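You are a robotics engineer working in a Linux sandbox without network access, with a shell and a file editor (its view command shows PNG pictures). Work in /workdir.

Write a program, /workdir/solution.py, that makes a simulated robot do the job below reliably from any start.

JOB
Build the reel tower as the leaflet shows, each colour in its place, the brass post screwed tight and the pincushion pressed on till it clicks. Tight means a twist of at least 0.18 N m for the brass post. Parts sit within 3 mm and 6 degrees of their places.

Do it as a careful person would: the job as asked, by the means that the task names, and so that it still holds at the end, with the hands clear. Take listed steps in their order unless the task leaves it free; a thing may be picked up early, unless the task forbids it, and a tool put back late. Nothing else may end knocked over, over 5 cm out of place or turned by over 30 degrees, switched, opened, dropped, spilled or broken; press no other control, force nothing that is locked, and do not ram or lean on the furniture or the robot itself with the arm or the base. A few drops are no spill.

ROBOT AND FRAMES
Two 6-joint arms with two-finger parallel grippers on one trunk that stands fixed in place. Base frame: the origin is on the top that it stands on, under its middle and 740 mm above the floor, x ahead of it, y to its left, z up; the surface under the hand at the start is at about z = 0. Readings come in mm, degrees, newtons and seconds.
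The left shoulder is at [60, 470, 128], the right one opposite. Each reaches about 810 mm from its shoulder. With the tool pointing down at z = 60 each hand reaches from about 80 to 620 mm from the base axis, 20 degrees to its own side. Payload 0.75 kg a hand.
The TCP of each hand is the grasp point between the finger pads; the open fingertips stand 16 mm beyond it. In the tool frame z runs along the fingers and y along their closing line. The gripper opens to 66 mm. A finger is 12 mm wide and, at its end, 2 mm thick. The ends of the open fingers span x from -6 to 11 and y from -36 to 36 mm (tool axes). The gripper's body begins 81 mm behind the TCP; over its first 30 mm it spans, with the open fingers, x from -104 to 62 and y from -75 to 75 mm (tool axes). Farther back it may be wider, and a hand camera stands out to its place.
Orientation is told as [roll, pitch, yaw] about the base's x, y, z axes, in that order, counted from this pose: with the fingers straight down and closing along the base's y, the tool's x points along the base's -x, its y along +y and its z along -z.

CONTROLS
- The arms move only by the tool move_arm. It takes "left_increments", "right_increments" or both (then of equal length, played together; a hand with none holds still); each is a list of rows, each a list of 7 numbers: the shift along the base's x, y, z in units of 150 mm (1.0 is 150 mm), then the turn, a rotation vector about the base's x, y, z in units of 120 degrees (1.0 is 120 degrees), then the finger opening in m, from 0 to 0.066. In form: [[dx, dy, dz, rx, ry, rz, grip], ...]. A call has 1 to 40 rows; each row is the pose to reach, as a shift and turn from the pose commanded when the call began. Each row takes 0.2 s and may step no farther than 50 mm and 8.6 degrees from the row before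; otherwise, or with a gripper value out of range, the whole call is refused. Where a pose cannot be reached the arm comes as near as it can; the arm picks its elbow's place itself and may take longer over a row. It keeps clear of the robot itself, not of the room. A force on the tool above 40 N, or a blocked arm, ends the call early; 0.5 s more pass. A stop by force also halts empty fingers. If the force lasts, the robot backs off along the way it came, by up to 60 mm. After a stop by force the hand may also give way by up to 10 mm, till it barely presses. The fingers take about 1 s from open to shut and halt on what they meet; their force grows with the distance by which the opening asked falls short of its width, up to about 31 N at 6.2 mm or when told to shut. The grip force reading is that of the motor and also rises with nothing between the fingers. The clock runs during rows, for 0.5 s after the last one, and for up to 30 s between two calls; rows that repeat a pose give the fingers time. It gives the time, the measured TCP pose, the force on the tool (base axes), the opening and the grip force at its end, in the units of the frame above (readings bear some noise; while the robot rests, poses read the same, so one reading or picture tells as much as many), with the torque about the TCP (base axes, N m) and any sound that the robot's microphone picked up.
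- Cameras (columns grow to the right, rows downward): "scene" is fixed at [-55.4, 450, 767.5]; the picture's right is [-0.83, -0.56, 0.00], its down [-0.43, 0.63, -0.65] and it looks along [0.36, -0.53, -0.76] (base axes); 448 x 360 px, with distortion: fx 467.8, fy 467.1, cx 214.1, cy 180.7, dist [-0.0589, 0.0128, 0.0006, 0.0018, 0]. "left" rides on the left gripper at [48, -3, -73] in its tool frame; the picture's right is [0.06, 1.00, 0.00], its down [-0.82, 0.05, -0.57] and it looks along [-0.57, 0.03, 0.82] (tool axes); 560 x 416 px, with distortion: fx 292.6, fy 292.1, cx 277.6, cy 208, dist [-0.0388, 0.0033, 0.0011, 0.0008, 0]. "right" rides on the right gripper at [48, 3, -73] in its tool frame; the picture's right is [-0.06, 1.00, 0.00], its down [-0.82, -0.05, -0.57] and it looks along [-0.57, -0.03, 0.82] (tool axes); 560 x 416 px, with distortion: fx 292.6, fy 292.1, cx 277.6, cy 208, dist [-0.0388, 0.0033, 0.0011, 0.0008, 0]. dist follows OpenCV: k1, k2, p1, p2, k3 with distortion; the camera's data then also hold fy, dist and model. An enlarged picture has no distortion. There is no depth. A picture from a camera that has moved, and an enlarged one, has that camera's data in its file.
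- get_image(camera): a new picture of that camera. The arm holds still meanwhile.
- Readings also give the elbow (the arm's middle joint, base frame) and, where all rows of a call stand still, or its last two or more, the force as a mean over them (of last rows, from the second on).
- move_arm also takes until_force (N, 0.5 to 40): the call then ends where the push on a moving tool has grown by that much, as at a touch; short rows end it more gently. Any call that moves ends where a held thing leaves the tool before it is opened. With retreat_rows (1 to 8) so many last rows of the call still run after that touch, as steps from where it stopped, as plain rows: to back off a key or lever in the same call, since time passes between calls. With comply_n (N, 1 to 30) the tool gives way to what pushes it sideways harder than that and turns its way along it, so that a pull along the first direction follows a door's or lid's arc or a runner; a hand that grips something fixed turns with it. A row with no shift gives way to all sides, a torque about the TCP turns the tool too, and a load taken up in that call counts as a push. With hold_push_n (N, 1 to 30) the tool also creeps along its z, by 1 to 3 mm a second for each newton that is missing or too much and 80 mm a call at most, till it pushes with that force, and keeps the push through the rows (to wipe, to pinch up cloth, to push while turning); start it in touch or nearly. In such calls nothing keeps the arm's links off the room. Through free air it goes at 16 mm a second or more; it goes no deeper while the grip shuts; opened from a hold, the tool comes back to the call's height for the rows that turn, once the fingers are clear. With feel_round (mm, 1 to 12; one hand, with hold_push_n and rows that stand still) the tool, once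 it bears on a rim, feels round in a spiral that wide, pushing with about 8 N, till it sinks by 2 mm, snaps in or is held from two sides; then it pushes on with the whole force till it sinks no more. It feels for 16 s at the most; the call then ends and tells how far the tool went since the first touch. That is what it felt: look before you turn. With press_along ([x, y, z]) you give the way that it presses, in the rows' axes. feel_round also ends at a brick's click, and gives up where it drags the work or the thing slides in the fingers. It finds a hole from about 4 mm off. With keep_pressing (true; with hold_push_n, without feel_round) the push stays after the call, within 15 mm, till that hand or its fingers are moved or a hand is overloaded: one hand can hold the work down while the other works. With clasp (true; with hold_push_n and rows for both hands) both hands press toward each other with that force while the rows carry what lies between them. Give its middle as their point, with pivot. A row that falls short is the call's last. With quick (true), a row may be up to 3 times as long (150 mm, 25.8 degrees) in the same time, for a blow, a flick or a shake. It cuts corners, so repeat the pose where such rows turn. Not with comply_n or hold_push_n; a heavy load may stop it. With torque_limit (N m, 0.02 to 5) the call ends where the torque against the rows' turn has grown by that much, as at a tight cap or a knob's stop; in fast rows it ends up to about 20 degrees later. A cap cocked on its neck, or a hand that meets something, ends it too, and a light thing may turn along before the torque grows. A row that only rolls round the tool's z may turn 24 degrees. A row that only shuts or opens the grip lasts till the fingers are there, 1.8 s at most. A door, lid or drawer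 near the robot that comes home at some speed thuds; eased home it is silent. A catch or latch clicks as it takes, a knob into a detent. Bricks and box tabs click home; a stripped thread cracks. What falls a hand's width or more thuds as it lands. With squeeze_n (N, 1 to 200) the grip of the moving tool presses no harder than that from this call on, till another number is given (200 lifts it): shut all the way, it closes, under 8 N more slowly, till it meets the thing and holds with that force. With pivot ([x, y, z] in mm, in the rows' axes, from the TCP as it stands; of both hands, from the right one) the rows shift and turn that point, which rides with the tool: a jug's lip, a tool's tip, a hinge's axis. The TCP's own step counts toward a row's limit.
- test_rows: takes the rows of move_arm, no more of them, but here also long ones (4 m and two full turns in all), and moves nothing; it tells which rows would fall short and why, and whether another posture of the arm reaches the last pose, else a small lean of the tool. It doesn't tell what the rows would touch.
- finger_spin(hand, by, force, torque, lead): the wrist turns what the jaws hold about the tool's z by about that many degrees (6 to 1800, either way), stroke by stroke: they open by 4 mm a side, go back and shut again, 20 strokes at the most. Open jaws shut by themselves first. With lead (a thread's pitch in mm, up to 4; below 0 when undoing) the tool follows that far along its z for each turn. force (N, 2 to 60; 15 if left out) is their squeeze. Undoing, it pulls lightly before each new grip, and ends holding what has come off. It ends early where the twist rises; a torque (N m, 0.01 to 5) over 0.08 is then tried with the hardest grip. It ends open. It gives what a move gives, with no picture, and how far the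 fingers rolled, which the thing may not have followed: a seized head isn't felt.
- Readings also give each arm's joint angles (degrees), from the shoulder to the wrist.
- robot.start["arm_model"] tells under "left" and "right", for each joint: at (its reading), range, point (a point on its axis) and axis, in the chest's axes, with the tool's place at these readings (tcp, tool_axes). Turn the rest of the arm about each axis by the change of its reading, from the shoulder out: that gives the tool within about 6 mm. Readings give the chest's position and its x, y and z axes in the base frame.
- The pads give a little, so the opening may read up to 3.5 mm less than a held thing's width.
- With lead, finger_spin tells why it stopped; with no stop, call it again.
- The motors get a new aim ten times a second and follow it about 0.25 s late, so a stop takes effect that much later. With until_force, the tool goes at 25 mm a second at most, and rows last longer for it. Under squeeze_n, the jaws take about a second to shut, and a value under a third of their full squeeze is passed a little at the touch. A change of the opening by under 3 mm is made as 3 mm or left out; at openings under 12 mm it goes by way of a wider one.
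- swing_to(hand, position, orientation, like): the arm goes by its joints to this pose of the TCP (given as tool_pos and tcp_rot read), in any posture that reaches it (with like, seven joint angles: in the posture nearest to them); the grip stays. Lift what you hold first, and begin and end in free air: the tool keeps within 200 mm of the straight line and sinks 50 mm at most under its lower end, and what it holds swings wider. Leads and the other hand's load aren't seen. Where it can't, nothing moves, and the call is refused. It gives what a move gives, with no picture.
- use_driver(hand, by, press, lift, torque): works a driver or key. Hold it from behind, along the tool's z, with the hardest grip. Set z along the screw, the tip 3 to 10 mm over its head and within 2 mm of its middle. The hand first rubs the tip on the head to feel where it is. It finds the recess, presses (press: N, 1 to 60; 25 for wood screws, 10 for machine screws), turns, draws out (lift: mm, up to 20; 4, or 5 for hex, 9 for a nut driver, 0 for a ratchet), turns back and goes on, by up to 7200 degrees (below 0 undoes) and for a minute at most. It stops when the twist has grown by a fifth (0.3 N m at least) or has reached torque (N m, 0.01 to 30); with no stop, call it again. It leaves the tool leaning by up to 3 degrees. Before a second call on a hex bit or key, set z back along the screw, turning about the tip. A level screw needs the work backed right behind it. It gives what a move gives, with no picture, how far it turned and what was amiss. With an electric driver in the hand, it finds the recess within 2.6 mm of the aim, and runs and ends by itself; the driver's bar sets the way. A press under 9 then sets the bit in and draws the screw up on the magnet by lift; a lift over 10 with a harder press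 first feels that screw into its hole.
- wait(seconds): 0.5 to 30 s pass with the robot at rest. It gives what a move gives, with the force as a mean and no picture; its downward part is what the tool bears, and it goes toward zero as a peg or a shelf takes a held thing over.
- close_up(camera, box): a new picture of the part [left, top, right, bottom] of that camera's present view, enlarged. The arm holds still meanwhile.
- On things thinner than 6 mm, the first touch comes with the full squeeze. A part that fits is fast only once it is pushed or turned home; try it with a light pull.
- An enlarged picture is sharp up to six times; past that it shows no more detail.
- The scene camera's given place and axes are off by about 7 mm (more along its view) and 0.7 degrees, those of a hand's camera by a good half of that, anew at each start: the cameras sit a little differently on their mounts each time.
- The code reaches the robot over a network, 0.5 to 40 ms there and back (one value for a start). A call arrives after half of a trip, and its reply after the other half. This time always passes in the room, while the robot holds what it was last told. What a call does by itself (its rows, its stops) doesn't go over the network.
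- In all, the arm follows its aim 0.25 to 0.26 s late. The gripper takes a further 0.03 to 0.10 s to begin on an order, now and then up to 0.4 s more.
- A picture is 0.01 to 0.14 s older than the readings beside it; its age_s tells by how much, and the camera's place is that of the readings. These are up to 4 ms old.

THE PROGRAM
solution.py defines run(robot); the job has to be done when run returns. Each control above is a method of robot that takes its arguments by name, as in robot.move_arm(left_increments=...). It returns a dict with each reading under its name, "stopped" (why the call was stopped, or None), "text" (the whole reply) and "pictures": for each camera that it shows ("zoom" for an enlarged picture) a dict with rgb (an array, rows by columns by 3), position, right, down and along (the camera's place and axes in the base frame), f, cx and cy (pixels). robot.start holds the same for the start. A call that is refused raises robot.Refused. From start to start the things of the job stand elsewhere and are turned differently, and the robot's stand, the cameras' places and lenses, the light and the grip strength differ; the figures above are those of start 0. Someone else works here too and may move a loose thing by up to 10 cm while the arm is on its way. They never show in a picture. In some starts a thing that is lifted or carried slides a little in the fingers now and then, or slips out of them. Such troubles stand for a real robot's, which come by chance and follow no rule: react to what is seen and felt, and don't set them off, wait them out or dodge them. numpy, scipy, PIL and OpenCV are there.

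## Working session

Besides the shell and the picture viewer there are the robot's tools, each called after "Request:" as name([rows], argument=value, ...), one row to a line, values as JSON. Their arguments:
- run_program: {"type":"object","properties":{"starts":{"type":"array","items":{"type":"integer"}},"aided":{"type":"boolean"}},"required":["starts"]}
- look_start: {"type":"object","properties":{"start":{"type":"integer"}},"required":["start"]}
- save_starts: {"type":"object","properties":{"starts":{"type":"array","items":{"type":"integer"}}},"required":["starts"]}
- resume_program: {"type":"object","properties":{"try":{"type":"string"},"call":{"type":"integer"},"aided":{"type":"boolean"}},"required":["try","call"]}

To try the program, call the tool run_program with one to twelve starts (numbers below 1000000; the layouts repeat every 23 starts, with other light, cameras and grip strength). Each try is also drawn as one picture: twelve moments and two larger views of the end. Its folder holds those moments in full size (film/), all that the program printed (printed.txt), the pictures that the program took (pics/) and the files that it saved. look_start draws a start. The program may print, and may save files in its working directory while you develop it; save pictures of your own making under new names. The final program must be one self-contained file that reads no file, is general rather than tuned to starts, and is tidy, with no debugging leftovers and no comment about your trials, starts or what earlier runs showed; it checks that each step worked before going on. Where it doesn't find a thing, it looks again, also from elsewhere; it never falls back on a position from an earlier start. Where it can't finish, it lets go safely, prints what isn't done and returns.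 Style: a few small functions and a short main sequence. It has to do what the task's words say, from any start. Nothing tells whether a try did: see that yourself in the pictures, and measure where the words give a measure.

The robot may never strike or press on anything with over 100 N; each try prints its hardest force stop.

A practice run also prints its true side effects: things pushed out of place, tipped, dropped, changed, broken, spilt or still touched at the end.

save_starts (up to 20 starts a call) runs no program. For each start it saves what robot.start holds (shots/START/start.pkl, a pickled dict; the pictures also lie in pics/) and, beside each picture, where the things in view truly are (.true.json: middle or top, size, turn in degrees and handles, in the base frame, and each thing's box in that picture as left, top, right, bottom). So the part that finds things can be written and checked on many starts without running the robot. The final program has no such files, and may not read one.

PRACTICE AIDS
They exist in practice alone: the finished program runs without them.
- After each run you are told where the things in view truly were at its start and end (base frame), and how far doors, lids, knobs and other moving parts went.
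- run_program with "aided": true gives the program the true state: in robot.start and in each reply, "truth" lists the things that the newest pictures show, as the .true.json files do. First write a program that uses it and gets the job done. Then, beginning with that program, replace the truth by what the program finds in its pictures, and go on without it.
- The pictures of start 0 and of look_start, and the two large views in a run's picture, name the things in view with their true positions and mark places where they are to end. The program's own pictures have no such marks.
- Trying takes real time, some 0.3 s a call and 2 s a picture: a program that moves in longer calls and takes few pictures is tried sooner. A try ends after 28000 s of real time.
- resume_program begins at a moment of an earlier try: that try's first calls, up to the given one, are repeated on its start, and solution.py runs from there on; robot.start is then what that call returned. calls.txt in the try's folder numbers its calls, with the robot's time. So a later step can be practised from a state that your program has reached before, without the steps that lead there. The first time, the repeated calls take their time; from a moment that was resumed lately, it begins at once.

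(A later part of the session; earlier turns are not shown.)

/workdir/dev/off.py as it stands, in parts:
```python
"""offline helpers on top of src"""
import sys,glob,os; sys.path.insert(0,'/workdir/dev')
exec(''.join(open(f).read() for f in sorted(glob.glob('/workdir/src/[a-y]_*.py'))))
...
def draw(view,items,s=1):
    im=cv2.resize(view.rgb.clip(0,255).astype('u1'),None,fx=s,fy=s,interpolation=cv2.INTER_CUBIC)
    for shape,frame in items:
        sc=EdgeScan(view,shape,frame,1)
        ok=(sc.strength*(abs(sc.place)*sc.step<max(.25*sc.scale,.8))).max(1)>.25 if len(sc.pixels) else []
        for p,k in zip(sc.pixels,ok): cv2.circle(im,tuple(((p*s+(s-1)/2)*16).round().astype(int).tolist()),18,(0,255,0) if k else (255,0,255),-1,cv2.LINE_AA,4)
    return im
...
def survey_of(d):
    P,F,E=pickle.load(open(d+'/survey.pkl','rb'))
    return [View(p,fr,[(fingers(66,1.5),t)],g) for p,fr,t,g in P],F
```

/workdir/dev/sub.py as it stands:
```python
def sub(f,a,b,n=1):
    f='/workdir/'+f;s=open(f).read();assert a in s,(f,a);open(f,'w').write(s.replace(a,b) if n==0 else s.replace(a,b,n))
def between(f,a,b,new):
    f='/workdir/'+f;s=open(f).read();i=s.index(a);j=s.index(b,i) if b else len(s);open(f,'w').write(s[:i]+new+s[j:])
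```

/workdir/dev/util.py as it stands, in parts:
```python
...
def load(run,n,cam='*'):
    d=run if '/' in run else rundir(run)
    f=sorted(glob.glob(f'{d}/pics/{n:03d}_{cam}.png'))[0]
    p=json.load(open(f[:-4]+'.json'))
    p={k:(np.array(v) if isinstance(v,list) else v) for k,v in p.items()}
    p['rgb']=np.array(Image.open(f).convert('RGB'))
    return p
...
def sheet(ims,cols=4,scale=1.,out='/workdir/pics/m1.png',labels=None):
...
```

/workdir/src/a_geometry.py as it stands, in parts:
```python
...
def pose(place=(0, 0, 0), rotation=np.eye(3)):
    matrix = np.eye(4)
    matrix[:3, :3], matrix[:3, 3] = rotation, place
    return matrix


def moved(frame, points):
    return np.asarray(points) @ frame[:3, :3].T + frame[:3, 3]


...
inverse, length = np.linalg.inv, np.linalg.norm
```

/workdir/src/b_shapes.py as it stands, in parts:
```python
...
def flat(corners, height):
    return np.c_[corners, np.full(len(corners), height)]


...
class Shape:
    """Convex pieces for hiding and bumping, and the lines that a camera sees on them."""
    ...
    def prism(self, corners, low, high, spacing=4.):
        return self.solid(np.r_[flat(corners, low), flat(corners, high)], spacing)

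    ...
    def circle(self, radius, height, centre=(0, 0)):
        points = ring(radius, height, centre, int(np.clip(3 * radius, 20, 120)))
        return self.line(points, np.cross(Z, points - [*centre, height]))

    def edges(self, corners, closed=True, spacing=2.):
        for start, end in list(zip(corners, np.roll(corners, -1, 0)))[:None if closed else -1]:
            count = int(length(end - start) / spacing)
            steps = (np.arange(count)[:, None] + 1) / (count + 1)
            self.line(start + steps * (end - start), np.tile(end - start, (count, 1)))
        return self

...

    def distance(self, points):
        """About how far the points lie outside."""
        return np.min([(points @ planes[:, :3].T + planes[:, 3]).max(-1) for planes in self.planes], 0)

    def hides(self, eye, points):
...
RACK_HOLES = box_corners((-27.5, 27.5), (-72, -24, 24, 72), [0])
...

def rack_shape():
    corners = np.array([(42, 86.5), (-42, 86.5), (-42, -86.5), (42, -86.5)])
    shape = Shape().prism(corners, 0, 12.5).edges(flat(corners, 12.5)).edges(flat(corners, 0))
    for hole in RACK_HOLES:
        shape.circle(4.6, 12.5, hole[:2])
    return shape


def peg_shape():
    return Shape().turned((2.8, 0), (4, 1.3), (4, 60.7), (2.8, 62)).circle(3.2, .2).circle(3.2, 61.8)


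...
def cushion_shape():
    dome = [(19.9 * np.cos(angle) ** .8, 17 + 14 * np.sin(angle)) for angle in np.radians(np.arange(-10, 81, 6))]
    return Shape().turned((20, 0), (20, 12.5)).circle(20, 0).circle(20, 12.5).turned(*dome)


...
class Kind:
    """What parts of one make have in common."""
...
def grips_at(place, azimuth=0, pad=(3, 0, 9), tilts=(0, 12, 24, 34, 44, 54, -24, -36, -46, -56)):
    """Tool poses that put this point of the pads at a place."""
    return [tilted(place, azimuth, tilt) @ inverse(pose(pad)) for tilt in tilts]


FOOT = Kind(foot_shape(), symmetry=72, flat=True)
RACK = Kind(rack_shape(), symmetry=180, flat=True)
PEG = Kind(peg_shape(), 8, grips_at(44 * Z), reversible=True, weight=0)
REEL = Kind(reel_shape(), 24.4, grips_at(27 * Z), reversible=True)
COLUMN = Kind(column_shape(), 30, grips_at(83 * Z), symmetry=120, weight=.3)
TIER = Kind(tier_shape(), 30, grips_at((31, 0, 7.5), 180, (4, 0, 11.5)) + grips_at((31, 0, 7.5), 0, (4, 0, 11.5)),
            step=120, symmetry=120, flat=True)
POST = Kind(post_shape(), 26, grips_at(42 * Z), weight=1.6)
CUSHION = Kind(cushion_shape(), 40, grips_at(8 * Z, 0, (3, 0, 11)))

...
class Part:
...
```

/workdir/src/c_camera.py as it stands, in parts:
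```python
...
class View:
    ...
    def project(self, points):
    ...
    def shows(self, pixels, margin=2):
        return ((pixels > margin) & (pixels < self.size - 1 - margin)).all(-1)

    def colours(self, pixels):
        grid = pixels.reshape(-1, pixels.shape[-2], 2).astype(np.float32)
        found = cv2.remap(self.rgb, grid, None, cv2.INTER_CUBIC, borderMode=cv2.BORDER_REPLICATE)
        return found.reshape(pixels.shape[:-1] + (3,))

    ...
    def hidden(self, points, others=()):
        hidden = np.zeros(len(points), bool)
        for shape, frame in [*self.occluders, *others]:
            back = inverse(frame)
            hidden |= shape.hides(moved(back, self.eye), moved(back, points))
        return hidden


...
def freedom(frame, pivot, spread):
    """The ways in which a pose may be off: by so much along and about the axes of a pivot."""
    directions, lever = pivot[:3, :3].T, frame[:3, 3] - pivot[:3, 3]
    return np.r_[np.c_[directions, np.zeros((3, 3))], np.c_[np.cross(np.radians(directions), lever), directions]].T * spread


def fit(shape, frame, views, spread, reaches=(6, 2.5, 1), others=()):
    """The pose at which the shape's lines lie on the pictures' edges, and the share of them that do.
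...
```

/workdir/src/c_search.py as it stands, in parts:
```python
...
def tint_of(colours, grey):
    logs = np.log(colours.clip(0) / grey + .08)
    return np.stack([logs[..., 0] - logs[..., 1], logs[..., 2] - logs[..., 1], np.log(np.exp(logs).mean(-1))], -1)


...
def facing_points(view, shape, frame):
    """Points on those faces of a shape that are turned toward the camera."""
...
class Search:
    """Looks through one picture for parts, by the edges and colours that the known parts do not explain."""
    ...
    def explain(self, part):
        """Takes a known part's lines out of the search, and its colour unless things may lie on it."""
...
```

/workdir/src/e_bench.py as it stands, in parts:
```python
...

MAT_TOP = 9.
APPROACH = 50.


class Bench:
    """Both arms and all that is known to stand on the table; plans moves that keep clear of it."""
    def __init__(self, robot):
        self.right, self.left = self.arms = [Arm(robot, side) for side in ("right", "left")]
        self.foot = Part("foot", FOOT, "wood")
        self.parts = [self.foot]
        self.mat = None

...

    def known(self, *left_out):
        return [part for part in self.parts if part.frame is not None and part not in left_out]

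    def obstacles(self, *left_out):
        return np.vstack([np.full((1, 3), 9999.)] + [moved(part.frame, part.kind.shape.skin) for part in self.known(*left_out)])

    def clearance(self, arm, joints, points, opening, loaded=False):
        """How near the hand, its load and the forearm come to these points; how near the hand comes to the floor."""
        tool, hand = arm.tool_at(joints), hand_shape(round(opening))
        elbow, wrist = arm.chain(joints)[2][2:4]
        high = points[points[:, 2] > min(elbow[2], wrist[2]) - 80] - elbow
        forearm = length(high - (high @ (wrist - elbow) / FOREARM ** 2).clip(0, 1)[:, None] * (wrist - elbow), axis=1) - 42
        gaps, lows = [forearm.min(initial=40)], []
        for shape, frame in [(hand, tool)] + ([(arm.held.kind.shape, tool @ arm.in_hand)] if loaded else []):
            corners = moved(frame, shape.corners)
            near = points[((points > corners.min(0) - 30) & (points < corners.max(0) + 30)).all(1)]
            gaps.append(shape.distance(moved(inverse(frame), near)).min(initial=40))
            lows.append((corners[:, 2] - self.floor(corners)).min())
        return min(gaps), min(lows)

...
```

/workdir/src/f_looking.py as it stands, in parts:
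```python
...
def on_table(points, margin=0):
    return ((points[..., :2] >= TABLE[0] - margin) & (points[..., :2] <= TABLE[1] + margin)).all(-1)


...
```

View /workdir/pics/m1.png

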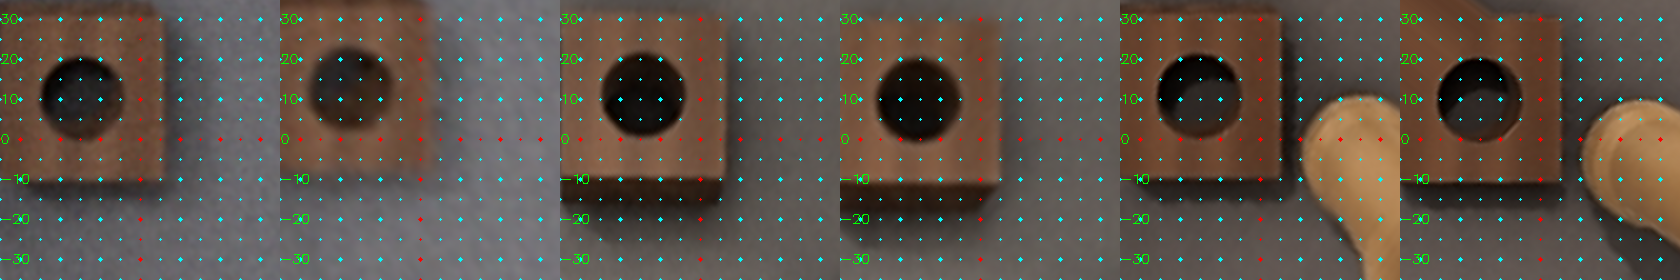

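```bash
cd /workdir && python3 - <<'EOF'
import sys; sys.path.insert(0,'/workdir/dev')
from sub import *
f='src/b_shapes.py'
between(f,'def rack_shape','def peg_shape','''def slab_shape(half_x, half_y, height, hole_radius, holes):
    """The rack for the pegs, or the small block beside it."""
    corners = np.array([(1, 1), (-1, 1), (-1, -1), (1, -1)]) * [half_x, half_y]
    shape = Shape().prism(corners, 0, height).edges(flat(corners, height)).edges(flat(corners, 0))
    for hole in holes:
        shape.circle(hole_radius, height, hole[:2])
    return shape


''')
sub(f,'RACK = Kind(rack_shape(), symmetry=180, flat=True)','''RACK = Kind(slab_shape(42, 86.5, 12.5, 4.6, RACK_HOLES), symmetry=180, flat=True)
BLOCK = Kind(slab_shape(20.5, 20.5, 14, 10.5, [0 * X]), symmetry=90, flat=True)''')
sub(f,'CUSHION = Kind(cushion_shape(), 40, grips_at(8 * Z, 0, (3, 0, 11)))','CUSHION = Kind(cushion_shape(), 40, grips_at(8 * Z, 0, (3, 0, 11)), symmetry=15)')
sub(f,', symmetry=15)',')')
f='src/e_bench.py'
between(f,'MAT_TOP = 9.','APPROACH','''MAT_TOP = 9.
MAT = np.array([[-125, -390], [205, 390]])  # about the foot, which is fixed on it
# The plane in which the leaflet leans behind the mat
LEAFLET = np.array([(229 + .506 * height, across, height - 33) for height in range(0, 270, 12) for across in range(-300, 301, 12)])
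''')
between(f,'        self.mat = None','    def known','''        self.surveyed = False

    def floor(self, points):
        """The height of the mat or the table under these points."""
        local = moved(inverse(self.foot.frame), points)[..., :2]
        return MAT_TOP * ((local > MAT[0]) & (local < MAT[1])).all(-1)

    def level(self, place):
        """The height of whatever a thing at this place would lie on."""
        tops = [(part, part.corners[:, 2].max()) for part in self.known() if part.kind.flat]
        return max([self.floor(place)] + [top for part, top in tops if part.distance(np.array([*place[:2], top - 2])) < -1])

''')
between(f,'    def obstacles','    def clearance','''    def obstacles(self, *left_out):
        leaflet = moved(self.foot.frame, LEAFLET) if self.foot.frame is not None else np.full((1, 3), 9999.)
        return np.vstack([leaflet] + [moved(part.frame, part.kind.shape.skin) for part in self.known(*left_out)])

''')
sub(f,'''            lows.append((corners[:, 2] - self.floor(corners)).min())''','''            lows.append((corners[:, 2] - (self.floor(corners) if self.surveyed else TALLEST)).min())''')
sub(f,'APPROACH = 50.','TALLEST = 125.\nAPPROACH = 50.')
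f='src/b_shapes.py'
s=open(f).read()+'''
    def distance(self, points):
        return self.kind.shape.distance(moved(inverse(self.frame), points))
''';open(f,'w').write(s)
f='src/f_looking.py'
s=open(f).read()+'''

def tint_seen(view, part, frame, others=()):
    """The middling tint of a part's visible faces."""
    points = facing_points(view, part.kind.shape, frame)
    points = points[view.shows(view.project(points)) & ~view.hidden(points, others)]
    return np.median(tint_of(view.colours(view.project(points)), view.grey), 0) if len(points) > 5 else np.full(3, 9.)


def clashes(bench, part, frame):
    """Whether a part at this pose would be inside another."""
    points = moved(frame, part.kind.shape.skin[::3])
    return any((other.distance(points) < -2).mean() > .08 for other in bench.known(part))


def find(bench, part, searches, region, count=3):
    """Sets the part's pose to its likeliest in these pictures, if they show it anywhere."""
    guesses = [(score, frame, search.view) for search in searches
               for score, frame in search.guesses(part, bench.level, region, count)]
    others, best = [(other.kind.shape, other.frame) for other in bench.known(part)], (0, None)
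    for score, frame, view in sorted(guesses, key=lambda guess: -guess[0])[:6]:
        ways = freedom(frame, pose(moved(frame, part.kind.middle)), [4, 4, 3, 4, 4, 6])
        frame, support = fit(part.kind.shape, frame, [view], ways, (6, 2.5, 1), others)
        tint = tint_seen(view, part, frame, others)
        note("guess", part, view, frame, score, support, tint)  # dev
        if support > .5 and score * support > best[0] and not clashes(bench, part, frame):
            best = score * support, frame
    part.frame = best[1]
    for search in searches if part.frame is not None else []:
        search.explain(part)
''';open(f,'w').write(s)
EOF
cat > dev/t2.py <<'EOF'
import sys,time; sys.path.insert(0,'dev')
from off import *
G=[]
def note(what,part,view,frame,score,support,tint): G.append((part.name,view,frame,score,support,tint))
import off; off.note=note
def bench_of(F):
    B=Bench.__new__(Bench);B.foot=Part('foot',FOOT,'wood',F);B.parts=[B.foot];B.surveyed=True;return B
TI={}
for s in map(int,sys.argv[1:]):
    d=f'runs/019_start{s}';V,F=survey_of(d);B=bench_of(F);T=pickle.load(open(d+'/truth.pkl','rb'))
    t0=time.time();S=[Search(v,B.parts) for v in V]
    P=[Part('rack',RACK,'walnut'),Part('block',BLOCK,'walnut'),Part('cushion',CUSHION,'red'),Part('post',POST,'brass')]+[Part(c,REEL,c) for c in 'red orange yellow green blue purple pink white'.split()]+[Part('tier',TIER,'wood'),Part('column',COLUMN,'wood')]
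    ims=[];line=f'{s}:'
    for p in P:
        G.clear();B.parts.append(p);find(B,p,S,lambda x:on_table(x,70)&(x[...,0]<F[0,3]+225))
        if p.frame is None: line+=f' {p.name} MISSING {np.round([g[3:5] for g in G],2).tolist()}';continue
        g=[g for g in G if g[2] is p.frame][0]
        rival=max([h[3]*h[4] for h in G if length(moved(h[2],p.kind.middle)-p.middle)>15],default=0)
        line+=f' {p.name[:3]} {g[3]:.2f}/{g[4]:.2f}'+(f' r{rival:.2f}' if rival else '')
        TI.setdefault(p.name,[]).extend(h[5] for h in G if h[4]>.65 and length(moved(h[2],p.kind.middle)-p.middle)<8)
        im=draw(g[1],[(p.kind.shape,p.frame)],2);c=(g[1].project(p.middle)*2).astype(int)
        ims.append(cv2.getRectSubPix(im,(125,125),tuple(map(float,c))) if p.kind.radius<40 else cv2.resize(cv2.getRectSubPix(im,(250,250),tuple(map(float,c))),(125,125),interpolation=cv2.INTER_AREA))
    print(line,round(time.time()-t0));sheet(ims,14,1,f'pics/s{s}.png')
pickle.dump(TI,open(f'/tmp/ti{sys.argv[1]}.pkl','wb'))
EOF
export OMP_NUM_THREADS=1 OPENBLAS_NUM_THREADS=1; (python3 dev/t2.py 2 5 6 7 9 12 & python3 dev/t2.py 13 15 16 18 20 22; wait); python3 -c "
import sys; sys.path.insert(0,'dev')
from util import *
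sheet([f'pics/s{s}.png' for s in (2,5,6,7,9,12,13,15,16,18,20,22)],1,1)
A,B=[pickle.load(open(f'/tmp/ti{k}.pkl','rb')) for k in (2,13)]
for k in A:
    t=np.array(A[k]+B[k]);print(k,len(t),np.median(t,0),t.min(0),t.max(0))
"
```

```text
13: rac 0.80/0.80 r0.34 blo 0.87/0.99 cus 0.46/0.87 r0.33 pos 0.56/0.87 red 0.67/0.83 ora 0.48/0.87 r0.30 yel 0.65/0.84 gre 0.44/0.80 blu 0.30/0.78 pur 0.64/0.83 pin 0.72/0.73 r0.34 whi 1.05/0.79 tie 0.97/0.96 col 0.60/0.72 r0.25 70
15: rac 0.67/0.80 blo 0.77/0.99 cus 0.44/0.85 r0.24 pos 0.57/0.81 r0.32 red 0.65/0.86 ora 0.55/0.96 yel 0.71/0.76 r0.33 gre 0.48/0.84 r0.33 blu 0.38/0.83 r0.20 pur 0.52/0.81 pin 0.72/0.92 whi 1.05/0.82 tie 0.94/0.88 col 0.81/0.73 r0.30 62
16: rac 0.79/0.87 blo 0.83/0.95 cus 0.41/0.99 r0.30 pos 0.67/0.84 r0.33 red 0.68/0.85 ora 0.46/0.92 r0.35 yel 0.71/0.89 gre 0.53/0.79 r0.22 blu 0.33/0.77 r0.18 pur 0.66/0.79 pin 0.65/0.81 r0.29 whi 0.95/0.86 r0.52 tie 0.90/0.95 col 0.77/0.78 r0.34 60
18: rac 0.75/0.71 blo 0.86/0.99 cus 0.37/0.79 r0.18 pos 0.51/0.64 r0.32 red 0.47/0.66 r0.25 ora 0.47/0.73 r0.25 yellow MISSING [[0.31, 0.46], [0.29, 0.49], [0.28, 0.44], [0.28, 0.43], [0.27, 0.43], [0.27, 0.4]] gre 0.43/0.69 blu 0.33/0.72 r0.20 pur 0.68/0.96 pin 0.75/0.84 whi 0.96/0.80 r0.46 tie 1.02/0.70 col 0.64/0.67 r0.29 58
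20: rac 0.86/0.88 blo 0.87/0.99 cus 0.43/0.86 r0.21 pos 0.70/0.85 r0.27 red 0.58/0.84 r0.32 ora 0.46/0.92 r0.34 yel 0.58/0.76 gre 0.47/0.76 blu 0.29/0.82 pur 0.65/0.85 r0.36 pin 0.68/0.90 whi 0.91/0.80 tie 1.02/0.96 col 0.61/0.70 r0.23 62
22: rac 0.68/0.84 blo 0.80/0.97 cus 0.41/0.88 r0.23 pos 0.54/0.68 r0.30 red 0.54/0.88 r0.27 ora 0.56/0.79 r0.27 yel 0.66/0.61 gre 0.52/0.79 r0.39 blu 0.33/0.90 pur 0.59/0.83 r0.44 pin 0.62/0.83 whi 0.92/0.79 tie 1.05/0.89 col 0.61/0.64 r0.23 58
2: rac 0.78/0.86 blo 0.85/0.97 cus 0.40/0.92 pos 0.57/0.80 r0.27 red 0.60/0.83 ora 0.53/0.98 yel 0.71/0.77 r0.36 gre 0.50/0.78 r0.25 blu 0.36/0.77 r0.27 pur 0.56/0.87 r0.38 pin 0.77/0.67 whi 0.96/0.90 r0.51 tie 0.70/0.96 col 0.58/0.73 r0.31 67
5: rac 0.76/0.76 blo 0.88/1.00 cus 0.47/0.93 r0.21 pos 0.56/0.80 r0.43 red 0.60/0.89 ora 0.51/0.90 r0.31 yel 0.72/0.94 gre 0.51/0.84 blu 0.40/0.92 pur 0.65/0.89 r0.40 pin 0.83/0.82 r0.40 whi 0.95/0.89 r0.68 tie 1.08/0.94 col 0.82/0.76 r0.28 75
6: rac 0.62/0.80 blo 0.83/1.00 cus 0.41/0.85 r0.24 pos 0.56/0.77 r0.27 red 0.53/0.86 r0.30 ora 0.44/0.87 yel 0.34/0.74 r0.16 gre 0.60/0.86 blu 0.28/0.80 r0.18 pur 0.64/0.84 r0.39 pin 0.65/0.87 r0.29 whi 1.03/0.91 r0.35 tie 1.03/0.98 col 0.75/0.81 62
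7: rac 0.82/0.82 blo 0.85/0.99 cus 0.39/0.73 r0.22 pos 0.44/0.59 r0.22 red 0.49/0.67 r0.21 ora 0.55/0.76 yellow MISSING [[0.37, 0.37], [0.36, 0.83], [0.35, 0.83], [0.34, 0.45], [0.33, 0.39], [0.33, 0.48]] gre 0.39/0.75 r0.29 blu 0.26/0.66 r0.10 pur 0.64/0.68 r0.42 pin 0.68/0.75 r0.29 whi 1.07/0.81 r0.43 tie 1.04/0.88 col 0.66/0.74 r0.22 62
9: rac 0.67/0.86 blo 0.82/0.99 cus 0.47/0.75 r0.27 pos 0.55/0.84 r0.35 red 0.55/0.84 ora 0.54/0.83 yel 0.66/0.68 r0.39 gre 0.65/0.89 blu 0.39/0.88 pur 0.70/0.87 pin 0.69/0.81 whi 1.03/0.87 tie 0.95/0.98 col 0.74/0.79 r0.22 61
12: rac 0.72/0.80 blo 0.87/1.00 cus 0.41/0.89 r0.29 pos 0.56/0.82 r0.39 red 0.65/0.88 ora 0.50/0.96 yel 0.69/0.72 gre 0.52/0.88 r0.29 blu 0.28/0.92 pur 0.61/0.79 r0.48 pin 0.62/0.79 whi 1.01/0.81 tie 1.04/0.89 col 0.68/0.74 r0.29 73
rack 70 [ 0.29 -0.28 -0.19] [ 0.21 -0.3  -0.35] [ 0.32 -0.15 -0.05]
block 72 [ 0.29 -0.27 -0.24] [ 0.25 -0.29 -0.39] [ 0.31 -0.21 -0.08]
cushion 38 [ 0.72  0.01 -0.13] [ 0.56 -0.03 -0.38] [0.77 0.04 0.03]
post 38 [ 0.21 -0.77  0.09] [ 0.16 -0.86 -0.22] [ 0.24 -0.67  0.25]
red 48 [ 0.89 -0.04 -0.17] [ 0.39 -0.13 -0.31] [1.03 0.03 0.12]
orange 43 [ 0.54 -0.7   0.11] [ 0.34 -0.79 -0.28] [ 0.58 -0.39  0.28]
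yellow 43 [ 0.16 -0.82  0.29] [ 0.12 -0.91 -0.13] [ 0.18 -0.55  0.48]
green 43 [-0.16 -0.43  0.01] [-0.3  -0.51 -0.47] [ 0.   -0.35  0.17]
blue 51 [-0.15  0.28 -0.07] [-0.33  0.01 -0.39] [0.03 0.39 0.27]
purple 56 [0.28 0.4  0.01] [ 0.18  0.07 -0.4 ] [0.31 0.48 0.15]
pink 49 [0.46 0.12 0.37] [ 0.29 -0.02 -0.03] [0.52 0.19 0.56]
white 49 [ 0.03 -0.07  0.49] [ 0.   -0.1   0.11] [ 0.05 -0.04  0.75]
tier 70 [ 0.17 -0.32  0.48] [ 0.14 -0.33  0.33] [ 0.18 -0.27  0.62]
column 20 [ 0.18 -0.34  0.33] [ 0.16 -0.37 -0.02] [ 0.23 -0.3   0.49]
```

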